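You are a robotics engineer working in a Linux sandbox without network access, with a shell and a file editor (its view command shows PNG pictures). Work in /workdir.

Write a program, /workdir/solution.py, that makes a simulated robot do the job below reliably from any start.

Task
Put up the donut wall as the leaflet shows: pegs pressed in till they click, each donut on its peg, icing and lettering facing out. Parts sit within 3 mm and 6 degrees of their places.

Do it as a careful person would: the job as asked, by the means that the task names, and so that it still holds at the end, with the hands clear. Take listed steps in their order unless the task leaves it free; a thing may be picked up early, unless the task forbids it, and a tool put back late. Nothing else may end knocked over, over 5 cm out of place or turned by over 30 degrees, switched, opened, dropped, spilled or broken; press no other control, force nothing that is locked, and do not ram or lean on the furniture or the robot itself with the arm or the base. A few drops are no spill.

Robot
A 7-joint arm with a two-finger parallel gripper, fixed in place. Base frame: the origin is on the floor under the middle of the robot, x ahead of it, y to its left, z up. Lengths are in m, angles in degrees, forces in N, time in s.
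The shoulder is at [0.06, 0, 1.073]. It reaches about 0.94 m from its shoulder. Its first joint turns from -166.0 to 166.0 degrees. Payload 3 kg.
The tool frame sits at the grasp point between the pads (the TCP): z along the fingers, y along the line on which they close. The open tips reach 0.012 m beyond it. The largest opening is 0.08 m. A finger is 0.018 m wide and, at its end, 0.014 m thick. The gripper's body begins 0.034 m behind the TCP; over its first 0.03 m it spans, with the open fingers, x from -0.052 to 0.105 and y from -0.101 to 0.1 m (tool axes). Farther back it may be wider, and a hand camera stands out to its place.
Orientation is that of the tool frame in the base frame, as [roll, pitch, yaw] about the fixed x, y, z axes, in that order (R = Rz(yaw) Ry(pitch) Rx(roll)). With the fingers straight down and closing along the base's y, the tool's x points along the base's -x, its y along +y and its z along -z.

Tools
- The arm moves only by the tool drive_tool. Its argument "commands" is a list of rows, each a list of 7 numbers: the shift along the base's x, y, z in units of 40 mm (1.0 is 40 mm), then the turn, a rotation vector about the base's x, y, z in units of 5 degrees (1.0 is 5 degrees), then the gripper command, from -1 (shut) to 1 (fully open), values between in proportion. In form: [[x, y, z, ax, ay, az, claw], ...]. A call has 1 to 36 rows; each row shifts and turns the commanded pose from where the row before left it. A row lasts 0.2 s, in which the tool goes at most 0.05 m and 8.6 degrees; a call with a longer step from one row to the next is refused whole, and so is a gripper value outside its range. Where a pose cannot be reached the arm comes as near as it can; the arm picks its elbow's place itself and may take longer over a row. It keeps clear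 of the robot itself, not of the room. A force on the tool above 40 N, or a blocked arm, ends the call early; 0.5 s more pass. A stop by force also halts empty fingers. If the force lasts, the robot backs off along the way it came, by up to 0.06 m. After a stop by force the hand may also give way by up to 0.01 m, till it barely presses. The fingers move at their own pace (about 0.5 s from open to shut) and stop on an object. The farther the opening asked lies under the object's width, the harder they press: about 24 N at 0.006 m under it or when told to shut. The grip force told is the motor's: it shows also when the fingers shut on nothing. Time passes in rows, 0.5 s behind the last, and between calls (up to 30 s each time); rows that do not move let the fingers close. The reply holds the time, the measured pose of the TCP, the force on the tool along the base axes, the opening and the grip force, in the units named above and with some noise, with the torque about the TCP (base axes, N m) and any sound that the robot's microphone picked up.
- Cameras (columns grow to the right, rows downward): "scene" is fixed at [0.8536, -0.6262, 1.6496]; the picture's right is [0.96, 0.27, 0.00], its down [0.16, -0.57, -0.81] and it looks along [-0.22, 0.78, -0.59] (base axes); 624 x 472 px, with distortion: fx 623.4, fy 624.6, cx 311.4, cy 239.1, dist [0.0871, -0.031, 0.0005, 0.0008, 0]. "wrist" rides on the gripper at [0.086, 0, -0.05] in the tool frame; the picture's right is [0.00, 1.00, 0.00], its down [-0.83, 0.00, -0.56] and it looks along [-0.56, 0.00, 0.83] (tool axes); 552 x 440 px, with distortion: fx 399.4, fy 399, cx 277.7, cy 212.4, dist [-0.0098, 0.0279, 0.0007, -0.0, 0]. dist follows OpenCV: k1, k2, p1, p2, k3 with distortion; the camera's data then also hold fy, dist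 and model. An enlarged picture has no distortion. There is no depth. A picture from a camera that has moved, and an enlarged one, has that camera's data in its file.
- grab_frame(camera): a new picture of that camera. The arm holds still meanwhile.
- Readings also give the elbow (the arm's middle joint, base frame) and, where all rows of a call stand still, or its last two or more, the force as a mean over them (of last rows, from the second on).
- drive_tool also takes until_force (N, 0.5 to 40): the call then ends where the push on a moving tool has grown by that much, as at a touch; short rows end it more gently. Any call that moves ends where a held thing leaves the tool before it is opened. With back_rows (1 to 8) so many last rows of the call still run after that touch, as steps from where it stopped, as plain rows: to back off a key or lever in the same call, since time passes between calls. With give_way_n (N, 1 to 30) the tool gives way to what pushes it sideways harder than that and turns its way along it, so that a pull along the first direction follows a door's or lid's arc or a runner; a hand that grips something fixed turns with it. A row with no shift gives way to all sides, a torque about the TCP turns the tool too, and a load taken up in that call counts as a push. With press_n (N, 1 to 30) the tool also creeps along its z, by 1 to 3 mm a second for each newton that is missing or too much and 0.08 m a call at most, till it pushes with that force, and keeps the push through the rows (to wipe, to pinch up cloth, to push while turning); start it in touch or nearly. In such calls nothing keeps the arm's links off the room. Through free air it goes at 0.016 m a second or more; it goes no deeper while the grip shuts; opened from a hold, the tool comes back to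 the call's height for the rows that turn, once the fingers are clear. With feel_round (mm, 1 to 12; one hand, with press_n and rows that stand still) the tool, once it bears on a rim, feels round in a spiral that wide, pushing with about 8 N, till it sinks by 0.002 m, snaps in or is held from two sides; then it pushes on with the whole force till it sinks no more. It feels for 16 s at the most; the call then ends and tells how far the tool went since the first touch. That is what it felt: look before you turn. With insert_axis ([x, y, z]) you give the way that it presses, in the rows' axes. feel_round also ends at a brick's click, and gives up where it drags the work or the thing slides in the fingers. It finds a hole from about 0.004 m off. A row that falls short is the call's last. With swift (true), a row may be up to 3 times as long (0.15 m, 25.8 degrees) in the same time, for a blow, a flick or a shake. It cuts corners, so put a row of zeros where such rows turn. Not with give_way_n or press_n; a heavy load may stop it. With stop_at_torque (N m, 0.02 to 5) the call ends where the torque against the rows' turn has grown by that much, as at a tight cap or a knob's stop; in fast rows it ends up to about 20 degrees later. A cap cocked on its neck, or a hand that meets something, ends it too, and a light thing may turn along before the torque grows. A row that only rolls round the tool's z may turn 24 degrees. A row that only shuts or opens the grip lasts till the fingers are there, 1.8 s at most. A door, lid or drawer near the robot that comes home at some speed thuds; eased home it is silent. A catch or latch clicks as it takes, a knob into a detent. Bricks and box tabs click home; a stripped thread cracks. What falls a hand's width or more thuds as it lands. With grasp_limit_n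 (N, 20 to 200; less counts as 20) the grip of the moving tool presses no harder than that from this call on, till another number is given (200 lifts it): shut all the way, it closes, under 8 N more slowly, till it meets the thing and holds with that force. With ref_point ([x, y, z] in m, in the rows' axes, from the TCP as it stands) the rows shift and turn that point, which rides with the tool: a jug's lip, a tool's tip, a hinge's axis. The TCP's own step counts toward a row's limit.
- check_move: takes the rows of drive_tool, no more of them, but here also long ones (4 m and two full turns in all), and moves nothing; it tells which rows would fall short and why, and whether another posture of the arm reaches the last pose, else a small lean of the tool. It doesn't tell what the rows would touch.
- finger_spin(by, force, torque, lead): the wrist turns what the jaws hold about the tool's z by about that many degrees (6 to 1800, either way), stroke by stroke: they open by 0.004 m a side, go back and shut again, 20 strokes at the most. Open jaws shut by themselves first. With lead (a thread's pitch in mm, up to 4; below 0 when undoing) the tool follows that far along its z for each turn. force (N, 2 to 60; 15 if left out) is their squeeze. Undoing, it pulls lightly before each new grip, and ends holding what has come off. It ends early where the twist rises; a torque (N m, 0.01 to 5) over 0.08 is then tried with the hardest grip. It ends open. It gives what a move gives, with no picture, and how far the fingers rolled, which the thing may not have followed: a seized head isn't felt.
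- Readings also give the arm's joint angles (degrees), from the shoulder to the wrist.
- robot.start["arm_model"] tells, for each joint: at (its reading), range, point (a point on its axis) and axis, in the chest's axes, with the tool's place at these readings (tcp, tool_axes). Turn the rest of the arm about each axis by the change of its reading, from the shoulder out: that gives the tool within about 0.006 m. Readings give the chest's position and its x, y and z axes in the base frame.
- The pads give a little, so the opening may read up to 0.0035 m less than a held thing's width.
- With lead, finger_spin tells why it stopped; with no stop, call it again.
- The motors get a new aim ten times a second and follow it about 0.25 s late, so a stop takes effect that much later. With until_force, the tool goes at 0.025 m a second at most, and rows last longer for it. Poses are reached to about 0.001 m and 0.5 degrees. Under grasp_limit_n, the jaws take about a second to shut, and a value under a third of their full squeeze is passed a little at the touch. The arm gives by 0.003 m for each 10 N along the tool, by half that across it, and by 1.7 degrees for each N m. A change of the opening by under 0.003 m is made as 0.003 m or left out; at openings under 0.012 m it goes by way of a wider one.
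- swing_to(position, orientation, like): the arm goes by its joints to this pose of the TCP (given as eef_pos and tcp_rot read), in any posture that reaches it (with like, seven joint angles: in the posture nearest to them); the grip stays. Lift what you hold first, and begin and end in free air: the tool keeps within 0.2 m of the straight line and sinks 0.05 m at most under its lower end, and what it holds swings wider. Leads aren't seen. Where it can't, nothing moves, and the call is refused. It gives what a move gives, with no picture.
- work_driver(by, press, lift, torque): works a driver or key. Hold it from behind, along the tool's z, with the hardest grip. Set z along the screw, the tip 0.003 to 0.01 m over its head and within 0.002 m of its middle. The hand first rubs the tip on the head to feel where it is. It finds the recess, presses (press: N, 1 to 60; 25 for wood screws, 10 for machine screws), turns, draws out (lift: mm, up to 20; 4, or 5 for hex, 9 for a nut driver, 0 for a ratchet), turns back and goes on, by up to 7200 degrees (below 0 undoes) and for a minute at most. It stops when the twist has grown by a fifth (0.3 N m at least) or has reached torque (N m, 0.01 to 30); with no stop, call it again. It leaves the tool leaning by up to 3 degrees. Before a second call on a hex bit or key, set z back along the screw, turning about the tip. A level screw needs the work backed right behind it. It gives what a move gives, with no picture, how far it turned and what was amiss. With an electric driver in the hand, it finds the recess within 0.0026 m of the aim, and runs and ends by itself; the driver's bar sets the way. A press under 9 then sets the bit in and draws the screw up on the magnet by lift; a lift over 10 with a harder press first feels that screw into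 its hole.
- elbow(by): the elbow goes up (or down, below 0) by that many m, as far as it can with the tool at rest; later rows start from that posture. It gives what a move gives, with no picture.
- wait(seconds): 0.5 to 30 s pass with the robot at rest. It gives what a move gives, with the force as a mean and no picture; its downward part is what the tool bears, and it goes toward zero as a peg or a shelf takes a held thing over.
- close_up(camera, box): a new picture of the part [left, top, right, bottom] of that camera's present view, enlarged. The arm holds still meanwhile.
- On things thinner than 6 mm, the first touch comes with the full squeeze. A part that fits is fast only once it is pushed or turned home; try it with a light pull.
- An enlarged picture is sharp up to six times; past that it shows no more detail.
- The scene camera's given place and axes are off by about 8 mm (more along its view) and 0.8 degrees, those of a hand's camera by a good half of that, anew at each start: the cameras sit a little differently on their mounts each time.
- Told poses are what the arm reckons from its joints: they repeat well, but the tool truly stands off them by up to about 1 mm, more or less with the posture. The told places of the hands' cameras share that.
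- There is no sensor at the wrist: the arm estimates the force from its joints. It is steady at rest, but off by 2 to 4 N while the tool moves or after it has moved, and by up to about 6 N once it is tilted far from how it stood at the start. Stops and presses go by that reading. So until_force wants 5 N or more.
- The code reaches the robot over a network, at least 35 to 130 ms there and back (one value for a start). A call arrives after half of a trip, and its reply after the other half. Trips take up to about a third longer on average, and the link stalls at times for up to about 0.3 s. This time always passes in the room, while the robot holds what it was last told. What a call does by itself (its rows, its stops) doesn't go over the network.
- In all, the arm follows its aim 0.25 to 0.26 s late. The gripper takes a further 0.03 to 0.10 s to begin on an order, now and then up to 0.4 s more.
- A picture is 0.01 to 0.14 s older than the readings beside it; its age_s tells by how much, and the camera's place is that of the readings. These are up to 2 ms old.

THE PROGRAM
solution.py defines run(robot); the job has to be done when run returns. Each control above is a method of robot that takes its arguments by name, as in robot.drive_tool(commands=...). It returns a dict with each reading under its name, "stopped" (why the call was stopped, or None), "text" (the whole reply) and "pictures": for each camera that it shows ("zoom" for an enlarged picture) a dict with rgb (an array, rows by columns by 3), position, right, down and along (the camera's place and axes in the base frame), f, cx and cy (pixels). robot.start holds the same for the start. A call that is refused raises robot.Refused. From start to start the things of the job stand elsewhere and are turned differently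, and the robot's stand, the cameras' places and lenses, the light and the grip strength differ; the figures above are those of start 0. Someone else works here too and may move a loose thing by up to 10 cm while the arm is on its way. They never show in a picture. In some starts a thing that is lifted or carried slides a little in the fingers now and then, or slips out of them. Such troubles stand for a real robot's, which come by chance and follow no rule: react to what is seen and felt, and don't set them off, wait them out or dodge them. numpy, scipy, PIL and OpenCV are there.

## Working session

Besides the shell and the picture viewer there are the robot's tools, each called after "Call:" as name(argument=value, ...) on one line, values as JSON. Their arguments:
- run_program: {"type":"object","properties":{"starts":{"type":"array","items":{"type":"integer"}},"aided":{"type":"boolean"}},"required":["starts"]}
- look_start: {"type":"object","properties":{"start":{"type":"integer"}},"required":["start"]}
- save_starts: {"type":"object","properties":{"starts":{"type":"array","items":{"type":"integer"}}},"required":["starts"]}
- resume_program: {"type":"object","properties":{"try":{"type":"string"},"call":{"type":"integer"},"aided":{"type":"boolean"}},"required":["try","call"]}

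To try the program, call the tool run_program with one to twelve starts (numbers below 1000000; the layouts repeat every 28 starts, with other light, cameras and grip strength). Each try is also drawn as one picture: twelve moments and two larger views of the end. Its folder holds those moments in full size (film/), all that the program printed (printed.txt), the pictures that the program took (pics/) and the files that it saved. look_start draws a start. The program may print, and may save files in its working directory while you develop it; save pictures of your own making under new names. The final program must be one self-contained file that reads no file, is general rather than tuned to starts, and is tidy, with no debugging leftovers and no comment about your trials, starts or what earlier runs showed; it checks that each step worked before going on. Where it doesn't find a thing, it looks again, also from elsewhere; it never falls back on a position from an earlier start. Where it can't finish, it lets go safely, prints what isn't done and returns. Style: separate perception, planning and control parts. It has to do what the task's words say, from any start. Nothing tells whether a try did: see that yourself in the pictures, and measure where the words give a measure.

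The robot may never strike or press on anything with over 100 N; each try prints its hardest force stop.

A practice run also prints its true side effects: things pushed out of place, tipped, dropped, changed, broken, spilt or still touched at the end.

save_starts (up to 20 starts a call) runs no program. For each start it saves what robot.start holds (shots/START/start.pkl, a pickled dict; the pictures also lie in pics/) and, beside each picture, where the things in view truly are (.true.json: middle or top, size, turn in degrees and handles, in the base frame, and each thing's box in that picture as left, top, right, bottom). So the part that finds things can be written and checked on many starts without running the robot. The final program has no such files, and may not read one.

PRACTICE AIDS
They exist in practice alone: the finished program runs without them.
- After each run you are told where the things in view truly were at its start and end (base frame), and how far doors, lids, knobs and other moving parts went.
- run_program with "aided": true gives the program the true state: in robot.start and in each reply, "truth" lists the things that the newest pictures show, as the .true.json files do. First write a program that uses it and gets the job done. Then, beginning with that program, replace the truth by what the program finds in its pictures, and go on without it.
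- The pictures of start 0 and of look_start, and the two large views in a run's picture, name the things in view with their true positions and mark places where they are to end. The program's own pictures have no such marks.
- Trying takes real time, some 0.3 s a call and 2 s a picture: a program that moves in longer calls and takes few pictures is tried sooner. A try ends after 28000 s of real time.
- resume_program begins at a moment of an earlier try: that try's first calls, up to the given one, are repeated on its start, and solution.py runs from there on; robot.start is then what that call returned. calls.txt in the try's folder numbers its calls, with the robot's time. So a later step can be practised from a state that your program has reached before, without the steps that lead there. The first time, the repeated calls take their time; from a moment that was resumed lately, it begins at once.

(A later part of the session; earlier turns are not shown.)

Call:
run_program(starts=[112,113,114,115,116,117,118,119,120,121,122,123])

```text
start 112: the program ran to its end; ended at 832 s after 558 calls; force stops 0; side effects: none; picture: runs/041_start112/film.png
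truly, at the start (base frame, m): peg board middle [0.288, 0.704, 0.856], turned 53.0 degrees; donut sign middle [0.388, 0.487, 0.761], turned -115.0 degrees; pink ring donut middle [0.651, 0.188, 0.757], turned -165.0 degrees; brown ring donut middle [0.484, 0.397, 0.75], turned 59.0 degrees; white ring donut middle [0.552, 0.312, 0.75], turned 124.0 degrees; white ring donut middle [0.888, 0.199, 0.755], turned 115.0 degrees; pink ring donut middle [0.749, 0.347, 0.756], turned 39.0 degrees; brown ring donut middle [0.772, 0.106, 0.757], turned -83.0 degrees; donut peg middle [0.26, 0.556, 0.773], turned -45.0 degrees; donut peg middle [0.294, 0.59, 0.773], turned -45.0 degrees; donut peg middle [0.328, 0.624, 0.773], turned -45.0 degrees; donut peg middle [0.294, 0.522, 0.773], turned -45.0 degrees; donut peg middle [0.328, 0.556, 0.773], turned -45.0 degrees; donut peg middle [0.362, 0.59, 0.773], turned -45.0 degrees; slate platter middle [0.771, 0.214, 0.743], turned -38.0 degrees
truly, at the end (base frame, m): peg board middle [0.59, 0.5, 0.856], turned -45.0 degrees; donut sign middle [0.59, 0.499, 0.969], turned -45.0 degrees; pink ring donut middle [0.515, 0.544, 0.903], turned 136.0 degrees; brown ring donut middle [0.575, 0.484, 0.903], turned 133.0 degrees; white ring donut middle [0.634, 0.423, 0.903], turned -44.0 degrees; white ring donut middle [0.515, 0.545, 0.828], turned -46.0 degrees; pink ring donut middle [0.574, 0.484, 0.828], turned 123.0 degrees; brown ring donut middle [0.634, 0.423, 0.828], turned 135.0 degrees; donut peg middle [0.634, 0.423, 0.905], turned -134.0 degrees; donut peg middle [0.574, 0.483, 0.906], turned 135.0 degrees; donut peg middle [0.514, 0.544, 0.906], turned -160.0 degrees; donut peg middle [0.514, 0.544, 0.831],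 turned -131.0 degrees; donut peg middle [0.634, 0.423, 0.83], turned 134.0 degrees; donut peg middle [0.574, 0.484, 0.83], turned -146.0 degrees; marble foot middle [0.594, 0.502, 0.756], turned -45.0 degrees; peg holder middle [0.311, 0.573, 0.748], turned -45.0 degrees
hang donut: the donut had to be laid out first
hang donut: the donut had to be laid out first
The donut wall is up.

start 113: the program ran to its end; ended at 1025 s after 664 calls; force stops 0; side effects: none; picture: runs/041_start113/film.png
truly, at the start (base frame, m): peg board middle [0.268, 0.648, 0.856], turned 73.0 degrees; donut sign middle [0.45, 0.383, 0.761], turned 55.0 degrees; pink ring donut middle [0.616, 0.108, 0.75], turned -158.0 degrees; brown ring donut middle [0.544, 0.21, 0.75], turned 102.0 degrees; white ring donut middle [0.555, 0.352, 0.75], turned -109.0 degrees; white ring donut middle [0.857, 0.29, 0.756], turned 139.0 degrees; pink ring donut middle [0.78, -0.002, 0.75], turned -151.0 degrees; brown ring donut middle [0.72, 0.256, 0.756], turned -131.0 degrees; donut peg middle [0.343, 0.438, 0.773], turned -43.0 degrees; donut peg middle [0.376, 0.473, 0.773], turned -43.0 degrees; donut peg middle [0.408, 0.508, 0.773], turned -43.0 degrees; donut peg middle [0.379, 0.405, 0.773], turned -43.0 degrees; donut peg middle [0.411, 0.441, 0.773], turned -43.0 degrees; donut peg middle [0.444, 0.476, 0.773], turned -43.0 degrees; peg holder middle [0.394, 0.457, 0.748], turned -43.0 degrees
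truly, at the end (base frame, m): peg board middle [0.626, 0.464, 0.856], turned -45.0 degrees; donut sign middle [0.626, 0.464, 0.969], turned -45.0 degrees; pink ring donut middle [0.549, 0.508, 0.903], turned -54.0 degrees; brown ring donut middle [0.609, 0.448, 0.902], turned -46.0 degrees; white ring donut middle [0.669, 0.388, 0.903], turned 139.0 degrees; white ring donut middle [0.55, 0.509, 0.828], turned 135.0 degrees; pink ring donut middle [0.608, 0.448, 0.828], turned -44.0 degrees; brown ring donut middle [0.655, 0.379, 0.782], turned -58.0 degrees; donut peg middle [0.549, 0.508, 0.831], turned 135.0 degrees; donut peg middle [0.669, 0.388, 0.906], turned 135.0 degrees; donut peg middle [0.549, 0.508, 0.906], turned -111.0 degrees; donut peg middle [0.67, 0.388, 0.831], turned 136.0 degrees; donut peg middle [0.61, 0.448, 0.831], turned 136.0 degrees; donut peg middle [0.609, 0.448, 0.905], turned -130.0 degrees; marble foot middle [0.629, 0.467, 0.756], turned -45.0 degrees; peg holder middle [0.393, 0.457, 0.748], turned -43.0 degrees
hang donut: the donut had to be laid out first
hang donut: the donut did not stay on its peg
hang donut: found no way to lay the donut out
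hang donut: found no way to lay the donut out
hang donut: found no way to lay the donut out
hang donut: found no way to lay the donut out
hang donut: found no way to lay the donut out
hang donut: found no way to lay the donut out
hang donut: found no way to lay the donut out
hang donut: found no way to lay the donut out
Not done: donut 6 (brown) is not hung

start 114: the program ran to its end; ended at 626 s after 413 calls; force stops 0; side effects: none; picture: runs/041_start114/film.png
truly, at the start (base frame, m): peg board middle [0.198, 0.799, 0.856], turned 54.0 degrees; donut sign middle [0.273, 0.677, 0.761], turned 139.0 degrees; pink ring donut middle [0.412, 0.242, 0.75], turned -178.0 degrees; brown ring donut middle [0.517, 0.179, 0.757], turned 157.0 degrees; white ring donut middle [0.395, 0.424, 0.75], turned 110.0 degrees; white ring donut middle [0.809, 0.256, 0.755], turned 10.0 degrees; pink ring donut middle [0.716, 0.301, 0.757], turned -75.0 degrees; brown ring donut middle [0.719, 0.167, 0.757], turned -26.0 degrees; donut peg middle [0.209, 0.473, 0.773], turned -17.0 degrees; donut peg middle [0.223, 0.519, 0.773], turned -17.0 degrees; donut peg middle [0.237, 0.565, 0.773], turned -17.0 degrees; donut peg middle [0.255, 0.459, 0.773], turned -17.0 degrees; donut peg middle [0.269, 0.505, 0.773], turned -17.0 degrees; donut peg middle [0.283, 0.551, 0.773], turned -17.0 degrees; peg holder middle [0.246, 0.512, 0.748], turned -17.0 degrees; board holder middle [0.198, 0.799, 0.757], turned -36.0 degrees
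truly, at the end (base frame, m): peg board middle [0.52, 0.499, 0.856], turned -45.0 degrees; donut sign middle [0.519, 0.498, 0.969], turned -45.0 degrees; pink ring donut middle [0.444, 0.543, 0.903], turned -48.0 degrees; brown ring donut middle [0.503, 0.482, 0.903], turned -44.0 degrees; white ring donut middle [0.564, 0.422, 0.903], turned -46.0 degrees; white ring donut middle [0.444, 0.543, 0.828], turned 121.0 degrees; pink ring donut middle [0.503, 0.483, 0.828], turned 136.0 degrees; brown ring donut middle [0.564, 0.422, 0.828], turned 134.0 degrees; donut peg middle [0.503, 0.482, 0.905], turned 135.0 degrees; donut peg middle [0.564, 0.422, 0.905], turned -45.0 degrees; donut peg middle [0.443, 0.542, 0.906], turned -111.0 degrees; donut peg middle [0.564, 0.423, 0.831], turned 134.0 degrees; donut peg middle [0.504, 0.483, 0.831], turned 136.0 degrees; donut peg middle [0.444, 0.543, 0.831], turned -127.0 degrees; marble foot middle [0.523, 0.502, 0.756], turned -45.0 degrees; peg holder middle [0.246, 0.513, 0.748], turned -17.0 degrees
The donut wall is up.

start 115: the program ran to its end; ended at 809 s after 559 calls; force stops 0; side effects: none; picture: runs/041_start115/film.png
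truly, at the start (base frame, m): peg board middle [0.328, 0.576, 0.856], turned 25.0 degrees; donut sign middle [0.435, 0.193, 0.761], turned -48.0 degrees; pink ring donut middle [0.615, 0.025, 0.75], turned 102.0 degrees; brown ring donut middle [0.819, 0.127, 0.755], turned 104.0 degrees; white ring donut middle [0.905, -0.076, 0.75], turned 44.0 degrees; white ring donut middle [0.843, -0.026, 0.757], turned -132.0 degrees; pink ring donut middle [0.781, -0.177, 0.754], turned -65.0 degrees; brown ring donut middle [0.515, 0.103, 0.75], turned 172.0 degrees; donut peg middle [0.276, 0.347, 0.773], turned -48.0 degrees; donut peg middle [0.311, 0.379, 0.773], turned -48.0 degrees; donut peg middle [0.347, 0.411, 0.773], turned -48.0 degrees; donut peg middle [0.308, 0.311, 0.773], turned -48.0 degrees; donut peg middle [0.344, 0.344, 0.773], turned -48.0 degrees; donut peg middle [0.379, 0.376, 0.773], turned -48.0 degrees; board holder middle [0.328, 0.576, 0.757], turned -65.0 degrees; barrel plug middle [0.092, 0.645, 0.746], turned -45.0 degrees
truly, at the end (base frame, m): peg board middle [0.626, 0.252, 0.856], turned -45.0 degrees; donut sign middle [0.626, 0.251, 0.969], turned -45.0 degrees; pink ring donut middle [0.55, 0.296, 0.903], turned -44.0 degrees; brown ring donut middle [0.669, 0.175, 0.828], turned -51.0 degrees; white ring donut middle [0.55, 0.297, 0.828], turned -45.0 degrees; white ring donut middle [0.669, 0.175, 0.903], turned 134.0 degrees; pink ring donut middle [0.609, 0.235, 0.828], turned 131.0 degrees; brown ring donut middle [0.609, 0.236, 0.902], turned -44.0 degrees; donut peg middle [0.549, 0.296, 0.906], turned 135.0 degrees; donut peg middle [0.67, 0.176, 0.905], turned 135.0 degrees; donut peg middle [0.609, 0.236, 0.905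], turned 135.0 degrees; donut peg middle [0.55, 0.296, 0.831], turned -170.0 degrees; donut peg middle [0.61, 0.236, 0.831], turned 134.0 degrees; donut peg middle [0.67, 0.176, 0.83], turned 134.0 degrees; marble foot middle [0.629, 0.254, 0.756], turned -45.0 degrees; peg holder middle [0.326, 0.362, 0.748], turned -48.0 degrees
hang donut: it slipped out of the fingers
hang donut: the donut had to be laid out first
hang donut: the donut had to be laid out first
The donut wall is up.

start 116: the program ran to its end; ended at 832 s after 571 calls; force stops 0; side effects: none; picture: runs/041_start116/film.png
truly, at the start (base frame, m): peg board middle [0.249, 0.651, 0.856], turned 42.0 degrees; donut sign middle [0.458, 0.685, 0.761], turned 129.0 degrees; pink ring donut middle [0.922, 0.195, 0.757], turned 101.0 degrees; brown ring donut middle [0.492, 0.322, 0.75], turned -128.0 degrees; white ring donut middle [0.592, 0.235, 0.75], turned 162.0 degrees; white ring donut middle [0.781, 0.197, 0.757], turned 153.0 degrees; pink ring donut middle [0.819, 0.301, 0.757], turned -97.0 degrees; brown ring donut middle [0.852, 0.124, 0.757], turned 146.0 degrees; donut peg middle [0.284, 0.537, 0.773], turned -54.0 degrees; donut peg middle [0.322, 0.565, 0.773], turned -54.0 degrees; donut peg middle [0.361, 0.594, 0.773], turned -54.0 degrees; donut peg middle [0.312, 0.498, 0.773], turned -54.0 degrees; donut peg middle [0.351, 0.527, 0.773], turned -54.0 degrees; donut peg middle [0.389, 0.555, 0.773], turned -54.0 degrees; peg holder middle [0.337, 0.546, 0.748], turned -54.0 degrees; marble foot middle [0.629, 0.467, 0.756], turned -45.0 degrees
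truly, at the end (base frame, m): peg board middle [0.627, 0.463, 0.856], turned -45.0 degrees; donut sign middle [0.627, 0.463, 0.969], turned -45.0 degrees; pink ring donut middle [0.611, 0.448, 0.828], turned -48.0 degrees; brown ring donut middle [0.611, 0.447, 0.903], turned 136.0 degrees; white ring donut middle [0.67, 0.387, 0.903], turned -39.0 degrees; white ring donut middle [0.551, 0.507, 0.828], turned -46.0 degrees; pink ring donut middle [0.55, 0.507, 0.903], turned -43.0 degrees; brown ring donut middle [0.67, 0.387, 0.827], turned -46.0 degrees; donut peg middle [0.55, 0.507, 0.905], turned -153.0 degrees; donut peg middle [0.671, 0.387, 0.906], turned -45.0 degrees; donut peg middle [0.61, 0.447, 0.905], turned -45.0 degrees; donut peg middle [0.55, 0.507, 0.83], turned -66.0 degrees; donut peg middle [0.611, 0.447, 0.83], turned 136.0 degrees; donut peg middle [0.67, 0.387, 0.83], turned 132.0 degrees; marble foot middle [0.629, 0.467, 0.756], turned -45.0 degrees; peg holder middle [0.338, 0.546, 0.748], turned -53.0 degrees
hang donut: the donut had to be laid out first
The donut wall is up.

start 117: the program ran to its end; ended at 692 s after 472 calls; force stops 0; side effects: none; picture: runs/041_start117/film.png
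truly, at the start (base frame, m): peg board middle [0.158, 0.712, 0.856], turned 35.0 degrees; donut sign middle [0.328, 0.691, 0.761], turned -71.0 degrees; pink ring donut middle [0.475, 0.267, 0.75], turned 158.0 degrees; brown ring donut middle [0.828, 0.171, 0.75], turned -4.0 degrees; white ring donut middle [0.546, 0.131, 0.757], turned 169.0 degrees; white ring donut middle [0.696, 0.19, 0.757], turned -70.0 degrees; pink ring donut middle [0.423, 0.204, 0.75], turned -141.0 degrees; brown ring donut middle [0.38, 0.333, 0.75], turned -104.0 degrees; donut peg middle [0.161, 0.541, 0.773], turned -61.0 degrees; donut peg middle [0.204, 0.565, 0.773], turned -61.0 degrees; donut peg middle [0.246, 0.588, 0.773], turned -61.0 degrees; donut peg middle [0.185, 0.499, 0.773], turned -61.0 degrees; donut peg middle [0.227, 0.523, 0.773], turned -61.0 degrees; donut peg middle [0.269, 0.546, 0.773], turned -61.0 degrees; peg holder middle [0.215, 0.544, 0.748], turned -61.0 degrees; board holder middle [0.158, 0.712, 0.757], turned -55.0 degrees
truly, at the end (base frame, m): peg board middle [0.485, 0.464, 0.856], turned -45.0 degrees; donut sign middle [0.485, 0.463, 0.969], turned -45.0 degrees; pink ring donut middle [0.469, 0.448, 0.828], turned -46.0 degrees; brown ring donut middle [0.529, 0.388, 0.828], turned 134.0 degrees; white ring donut middle [0.528, 0.387, 0.903], turned 137.0 degrees; white ring donut middle [0.407, 0.506, 0.827], turned 141.0 degrees; pink ring donut middle [0.408, 0.507, 0.903], turned -46.0 degrees; brown ring donut middle [0.469, 0.448, 0.903], turned -48.0 degrees; donut peg middle [0.409, 0.508, 0.906], turned -45.0 degrees; donut peg middle [0.529, 0.388, 0.906], turned -45.0 degrees; donut peg middle [0.469, 0.448, 0.905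], turned 135.0 degrees; donut peg middle [0.409, 0.507, 0.83], turned -168.0 degrees; donut peg middle [0.469, 0.448, 0.831], turned -46.0 degrees; donut peg middle [0.529, 0.388, 0.831], turned 135.0 degrees; marble foot middle [0.488, 0.467, 0.756], turned -45.0 degrees; peg holder middle [0.215, 0.544, 0.748], turned -61.0 degrees
The donut wall is up.

start 118: the program ran to its end; ended at 636 s after 442 calls; force stops 0; side effects: none; picture: runs/041_start118/film.png
truly, at the start (base frame, m): peg board middle [0.156, 0.754, 0.856], turned 77.0 degrees; donut sign middle [0.384, 0.695, 0.761], turned -148.0 degrees; pink ring donut middle [0.506, 0.076, 0.756], turned -32.0 degrees; brown ring donut middle [0.328, 0.407, 0.75], turned 63.0 degrees; white ring donut middle [0.675, 0.058, 0.75], turned 79.0 degrees; white ring donut middle [0.616, 0.275, 0.757], turned 173.0 degrees; pink ring donut middle [0.761, 0.114, 0.75], turned -153.0 degrees; brown ring donut middle [0.465, 0.304, 0.75], turned 151.0 degrees; donut peg middle [0.155, 0.462, 0.773], turned -49.0 degrees; donut peg middle [0.192, 0.493, 0.773], turned -49.0 degrees; donut peg middle [0.228, 0.524, 0.773], turned -49.0 degrees; donut peg middle [0.187, 0.425, 0.773], turned -49.0 degrees; donut peg middle [0.223, 0.457, 0.773], turned -49.0 degrees; donut peg middle [0.259, 0.488, 0.773], turned -49.0 degrees; marble foot middle [0.488, 0.467, 0.756], turned -45.0 degrees; peg holder middle [0.207, 0.475, 0.748], turned -49.0 degrees
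truly, at the end (base frame, m): peg board middle [0.485, 0.463, 0.856], turned -45.0 degrees; donut sign middle [0.484, 0.462, 0.969], turned -45.0 degrees; pink ring donut middle [0.408, 0.506, 0.903], turned -46.0 degrees; brown ring donut middle [0.469, 0.447, 0.903], turned 130.0 degrees; white ring donut middle [0.529, 0.386, 0.903], turned -46.0 degrees; white ring donut middle [0.41, 0.508, 0.828], turned 138.0 degrees; pink ring donut middle [0.469, 0.447, 0.828], turned -45.0 degrees; brown ring donut middle [0.529, 0.387, 0.828], turned -46.0 degrees; donut peg middle [0.409, 0.506, 0.905], turned -117.0 degrees; donut peg middle [0.529, 0.386, 0.905], turned 135.0 degrees; donut peg middle [0.469, 0.446, 0.905], turned 135.0 degrees; donut peg middle [0.409, 0.507, 0.831], turned -105.0 degrees; donut peg middle [0.469, 0.447, 0.83], turned 136.0 degrees; donut peg middle [0.529, 0.387, 0.831], turned 136.0 degrees; marble foot middle [0.488, 0.467, 0.756], turned -45.0 degrees; peg holder middle [0.207, 0.475, 0.748], turned -49.0 degrees
The donut wall is up.

start 119: the program ran to its end; ended at 793 s after 519 calls; force stops 0; side effects: none; picture: runs/041_start119/film.png
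truly, at the start (base frame, m): peg board middle [0.331, 0.802, 0.856], turned 32.0 degrees; donut sign middle [0.411, 0.495, 0.761], turned -116.0 degrees; pink ring donut middle [0.507, 0.449, 0.75], turned 77.0 degrees; brown ring donut middle [0.769, 0.385, 0.75], turned 43.0 degrees; white ring donut middle [0.572, 0.28, 0.75], turned 44.0 degrees; white ring donut middle [0.731, 0.281, 0.757], turned -164.0 degrees; pink ring donut middle [0.764, 0.189, 0.757], turned 45.0 degrees; brown ring donut middle [0.901, 0.238, 0.757], turned -147.0 degrees; donut peg middle [0.318, 0.619, 0.773], turned -39.0 degrees; donut peg middle [0.348, 0.656, 0.773], turned -39.0 degrees; donut peg middle [0.378, 0.694, 0.773], turned -39.0 degrees; donut peg middle [0.356, 0.589, 0.773], turned -39.0 degrees; donut peg middle [0.386, 0.626, 0.773], turned -39.0 degrees; donut peg middle [0.416, 0.664, 0.773], turned -39.0 degrees; slate platter middle [0.785, 0.212, 0.743], turned -45.0 degrees; marble foot middle [0.629, 0.537, 0.756], turned -45.0 degrees
truly, at the end (base frame, m): peg board middle [0.626, 0.534, 0.856], turned -45.0 degrees; donut sign middle [0.626, 0.534, 0.969], turned -45.0 degrees; pink ring donut middle [0.549, 0.578, 0.903], turned 130.0 degrees; brown ring donut middle [0.61, 0.518, 0.903], turned -46.0 degrees; white ring donut middle [0.67, 0.458, 0.903], turned 130.0 degrees; white ring donut middle [0.55, 0.579, 0.828], turned -46.0 degrees; pink ring donut middle [0.61, 0.518, 0.828], turned 135.0 degrees; brown ring donut middle [0.671, 0.458, 0.828], turned -46.0 degrees; donut peg middle [0.67, 0.458, 0.906], turned 135.0 degrees; donut peg middle [0.61, 0.518, 0.905], turned 135.0 degrees; donut peg middle [0.55, 0.578, 0.905], turned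 -142.0 degrees; donut peg middle [0.67, 0.458, 0.83], turned 138.0 degrees; donut peg middle [0.61, 0.518, 0.831], turned 136.0 degrees; donut peg middle [0.55, 0.578, 0.83], turned -156.0 degrees; marble foot middle [0.629, 0.537, 0.756], turned -45.0 degrees; peg holder middle [0.368, 0.642, 0.748], turned -38.0 degrees
hang donut: the donut had to be laid out first
The donut wall is up.

start 120: the program ran to its end; ended at 809 s after 703 calls; force stops 0; side effects: none; picture: runs/041_start120/film.png
truly, at the start (base frame, m): peg board middle [0.614, 0.56, 0.856], turned -22.0 degrees; donut sign middle [0.705, 0.424, 0.761], turned 39.0 degrees; pink ring donut middle [0.436, 0.22, 0.75], turned -118.0 degrees; brown ring donut middle [0.41, 0.115, 0.75], turned 63.0 degrees; white ring donut middle [0.395, -0.126, 0.755], turned 30.0 degrees; white ring donut middle [0.505, 0.011, 0.75], turned -165.0 degrees; pink ring donut middle [0.654, -0.277, 0.757], turned -165.0 degrees; brown ring donut middle [0.601, -0.063, 0.75], turned 111.0 degrees; donut peg middle [0.419, 0.432, 0.773], turned -119.0 degrees; donut peg middle [0.461, 0.409, 0.773], turned -119.0 degrees; donut peg middle [0.503, 0.386, 0.773], turned -119.0 degrees; donut peg middle [0.396, 0.39, 0.773], turned -119.0 degrees; donut peg middle [0.438, 0.367, 0.773], turned -119.0 degrees; donut peg middle [0.48, 0.344, 0.773], turned -119.0 degrees; peg holder middle [0.449, 0.388, 0.748], turned -119.0 degrees; board holder middle [0.614, 0.56, 0.757], turned -112.0 degrees
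truly, at the end (base frame, m): peg board middle [0.621, 0.134, 0.856], turned -90.0 degrees; donut sign middle [0.621, 0.134, 0.969], turned -90.0 degrees; pink ring donut middle [0.599, 0.219, 0.903], turned -92.0 degrees; brown ring donut middle [0.597, 0.134, 0.903], turned 86.0 degrees; white ring donut middle [0.599, 0.219, 0.828], turned 90.0 degrees; white ring donut middle [0.598, 0.049, 0.903], turned -98.0 degrees; pink ring donut middle [0.597, 0.134, 0.828], turned 125.0 degrees; brown ring donut middle [0.598, 0.049, 0.828], turned -78.0 degrees; donut peg middle [0.598, 0.219, 0.906], turned 90.0 degrees; donut peg middle [0.598, 0.049, 0.905], turned 90.0 degrees; donut peg middle [0.598, 0.219, 0.831], turned 90.0 degrees; donut peg middle [0.598, 0.134, 0.906], turned -131.0 degrees; donut peg middle [0.598, 0.134, 0.831], turned 91.0 degrees; donut peg middle [0.598, 0.049, 0.83], turned -94.0 degrees; marble foot middle [0.625, 0.135, 0.756], turned -90.0 degrees; peg holder middle [0.449, 0.388, 0.748], turned -119.0 degrees
hang donut: found no way for the arm
hang donut: found no way for the arm
hang donut: found no way for the arm
hang donut: found no way for the arm
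hang donut: found no way for the arm
hang donut: found no way for the arm
hang donut: found no way for the arm
hang donut: found no way for the arm
hang donut: found no way for the arm
The donut wall is up.

start 121: the program ran to its end; ended at 794 s after 509 calls; force stops 0; side effects: none; picture: runs/041_start121/film.png
truly, at the start (base frame, m): peg board middle [0.18, 0.734, 0.856], turned 47.0 degrees; donut sign middle [0.525, 0.76, 0.761], turned -48.0 degrees; pink ring donut middle [0.724, 0.136, 0.756], turned 18.0 degrees; brown ring donut middle [0.451, 0.3, 0.75], turned -32.0 degrees; white ring donut middle [0.425, 0.398, 0.75], turned -132.0 degrees; white ring donut middle [0.585, 0.223, 0.757], turned 33.0 degrees; pink ring donut middle [0.523, 0.368, 0.75], turned -92.0 degrees; brown ring donut middle [0.695, 0.276, 0.757], turned 120.0 degrees; donut peg middle [0.278, 0.493, 0.773], turned -43.0 degrees; donut peg middle [0.311, 0.527, 0.773], turned -43.0 degrees; donut peg middle [0.344, 0.562, 0.773], turned -43.0 degrees; donut peg middle [0.313, 0.46, 0.773], turned -43.0 degrees; donut peg middle [0.346, 0.494, 0.773], turned -43.0 degrees; donut peg middle [0.379, 0.529, 0.773], turned -43.0 degrees
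truly, at the end (base frame, m): peg board middle [0.556, 0.533, 0.856], turned -45.0 degrees; donut sign middle [0.556, 0.532, 0.969], turned -45.0 degrees; pink ring donut middle [0.541, 0.517, 0.828], turned -44.0 degrees; brown ring donut middle [0.54, 0.517, 0.902], turned 137.0 degrees; white ring donut middle [0.599, 0.457, 0.903], turned -165.0 degrees; white ring donut middle [0.48, 0.577, 0.828], turned 134.0 degrees; pink ring donut middle [0.479, 0.577, 0.903], turned -61.0 degrees; brown ring donut middle [0.6, 0.457, 0.828], turned -43.0 degrees; donut peg middle [0.54, 0.517, 0.905], turned 135.0 degrees; donut peg middle [0.6, 0.457, 0.906], turned -45.0 degrees; donut peg middle [0.48, 0.577, 0.905], turned -154.0 degrees; donut peg middle [0.6, 0.457, 0.83], turned 139.0 degrees; donut peg middle [0.54, 0.517, 0.83], turned 137.0 degrees; donut peg middle [0.48, 0.577, 0.831], turned 131.0 degrees; marble foot middle [0.559, 0.537, 0.756], turned -45.0 degrees; peg holder middle [0.329, 0.511, 0.748], turned -43.0 degrees
The donut wall is up.

start 122: the program ran to its end; ended at 654 s after 428 calls; force stops 0; side effects: none; picture: runs/041_start122/film.png
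truly, at the start (base frame, m): peg board middle [0.108, 0.672, 0.856], turned 48.0 degrees; donut sign middle [0.013, 0.76, 0.761], turned -173.0 degrees; pink ring donut middle [0.376, 0.262, 0.75], turned 157.0 degrees; brown ring donut middle [0.568, 0.278, 0.757], turned 48.0 degrees; white ring donut middle [0.702, 0.147, 0.756], turned 25.0 degrees; white ring donut middle [0.529, 0.149, 0.757], turned 63.0 degrees; pink ring donut middle [0.636, 0.314, 0.757], turned -120.0 degrees; brown ring donut middle [0.57, 0.003, 0.75], turned 28.0 degrees; donut peg middle [0.115, 0.563, 0.773], turned -58.0 degrees; donut peg middle [0.155, 0.588, 0.773], turned -58.0 degrees; donut peg middle [0.196, 0.614, 0.773], turned -58.0 degrees; donut peg middle [0.14, 0.522, 0.773], turned -58.0 degrees; donut peg middle [0.181, 0.548, 0.773], turned -58.0 degrees; donut peg middle [0.221, 0.574, 0.773], turned -58.0 degrees; peg holder middle [0.168, 0.568, 0.748], turned -58.0 degrees; board holder middle [0.108, 0.672, 0.757], turned -42.0 degrees
truly, at the end (base frame, m): peg board middle [0.414, 0.463, 0.856], turned -45.0 degrees; donut sign middle [0.413, 0.462, 0.969], turned -45.0 degrees; pink ring donut middle [0.338, 0.508, 0.903], turned -44.0 degrees; brown ring donut middle [0.457, 0.386, 0.828], turned 134.0 degrees; white ring donut middle [0.339, 0.508, 0.828], turned -45.0 degrees; white ring donut middle [0.458, 0.387, 0.903], turned 83.0 degrees; pink ring donut middle [0.398, 0.448, 0.828], turned -56.0 degrees; brown ring donut middle [0.398, 0.446, 0.903], turned 136.0 degrees; donut peg middle [0.337, 0.507, 0.906], turned -45.0 degrees; donut peg middle [0.458, 0.387, 0.905], turned -45.0 degrees; donut peg middle [0.398, 0.447, 0.905], turned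 135.0 degrees; donut peg middle [0.338, 0.507, 0.831], turned -81.0 degrees; donut peg middle [0.398, 0.447, 0.831], turned -46.0 degrees; donut peg middle [0.458, 0.387, 0.831], turned -100.0 degrees; marble foot middle [0.417, 0.467, 0.756], turned -45.0 degrees; peg holder middle [0.168, 0.568, 0.748], turned -57.0 degrees
The donut wall is up.

start 123: the program ran to its end; ended at 795 s after 523 calls; force stops 0; side effects: none; picture: runs/041_start123/film.png
truly, at the start (base frame, m): peg board middle [0.332, 0.78, 0.856], turned 56.0 degrees; donut sign middle [0.219, 0.792, 0.761], turned 52.0 degrees; pink ring donut middle [0.435, 0.442, 0.75], turned -131.0 degrees; brown ring donut middle [0.825, 0.234, 0.757], turned -35.0 degrees; white ring donut middle [0.801, 0.326, 0.755], turned 164.0 degrees; white ring donut middle [0.673, 0.277, 0.754], turned 140.0 degrees; pink ring donut middle [0.76, 0.071, 0.757], turned 161.0 degrees; brown ring donut middle [0.478, 0.281, 0.75], turned -15.0 degrees; donut peg middle [0.352, 0.611, 0.773], turned -24.0 degrees; donut peg middle [0.371, 0.655, 0.773], turned -24.0 degrees; donut peg middle [0.391, 0.698, 0.773], turned -24.0 degrees; donut peg middle [0.396, 0.591, 0.773], turned -24.0 degrees; donut peg middle [0.415, 0.635, 0.773], turned -24.0 degrees; donut peg middle [0.434, 0.679, 0.773], turned -24.0 degrees; peg holder middle [0.393, 0.645, 0.748], turned -24.0 degrees; board holder middle [0.332, 0.78, 0.757], turned -34.0 degrees
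truly, at the end (base frame, m): peg board middle [0.591, 0.498, 0.856], turned -45.0 degrees; donut sign middle [0.59, 0.497, 0.969], turned -45.0 degrees; pink ring donut middle [0.515, 0.541, 0.903], turned 137.0 degrees; brown ring donut middle [0.635, 0.421, 0.828], turned 136.0 degrees; white ring donut middle [0.516, 0.543, 0.828], turned -46.0 degrees; white ring donut middle [0.635, 0.421, 0.903], turned 129.0 degrees; pink ring donut middle [0.577, 0.483, 0.828], turned -46.0 degrees; brown ring donut middle [0.575, 0.481, 0.903], turned 136.0 degrees; donut peg middle [0.575, 0.481, 0.905], turned 135.0 degrees; donut peg middle [0.635, 0.421, 0.905], turned 135.0 degrees; donut peg middle [0.515, 0.541, 0.905], turned 139.0 degrees; donut peg middle [0.635, 0.422, 0.83], turned 138.0 degrees; donut peg middle [0.575, 0.482, 0.831], turned 136.0 degrees; donut peg middle [0.515, 0.542, 0.831], turned -169.0 degrees; marble foot middle [0.594, 0.502, 0.756], turned -45.0 degrees; peg holder middle [0.396, 0.645, 0.748], turned -23.0 degrees
put up board: the board did not go into the slot
hang donut: the donut had to be laid out first
The donut wall is up.
```

```bash
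cd /workdir && cmp solution.py dev/final_041.py && echo same && wc -l solution.py src/* && grep -n "DEV\|truth\|open(" solution.py | head; ls runs | tail -30
```

```text
same
  2664 solution.py
   139 src/a_head.py
   323 src/b1_camera.py
   181 src/b2_things.py
   176 src/b3_small.py
    92 src/b4_wall.py
   162 src/b5_fallen.py
   290 src/c1_kin.py
   174 src/c2_grasps.py
   162 src/d1_arm.py
   189 src/d2_bench.py
   793 src/d3_job.py
  5345 total
034_start104
035_start104
036_start104
037_start104
038_start104
039_start103
039_start104
039_start106
039_start107
039_start110
039_start111
039_start131
039_start132
039_start134
039_start138
039_start139
039_start162
040_start134
041_start112
041_start113
041_start114
041_start115
041_start116
041_start117
041_start118
041_start119
041_start120
041_start121
041_start122
041_start123
```

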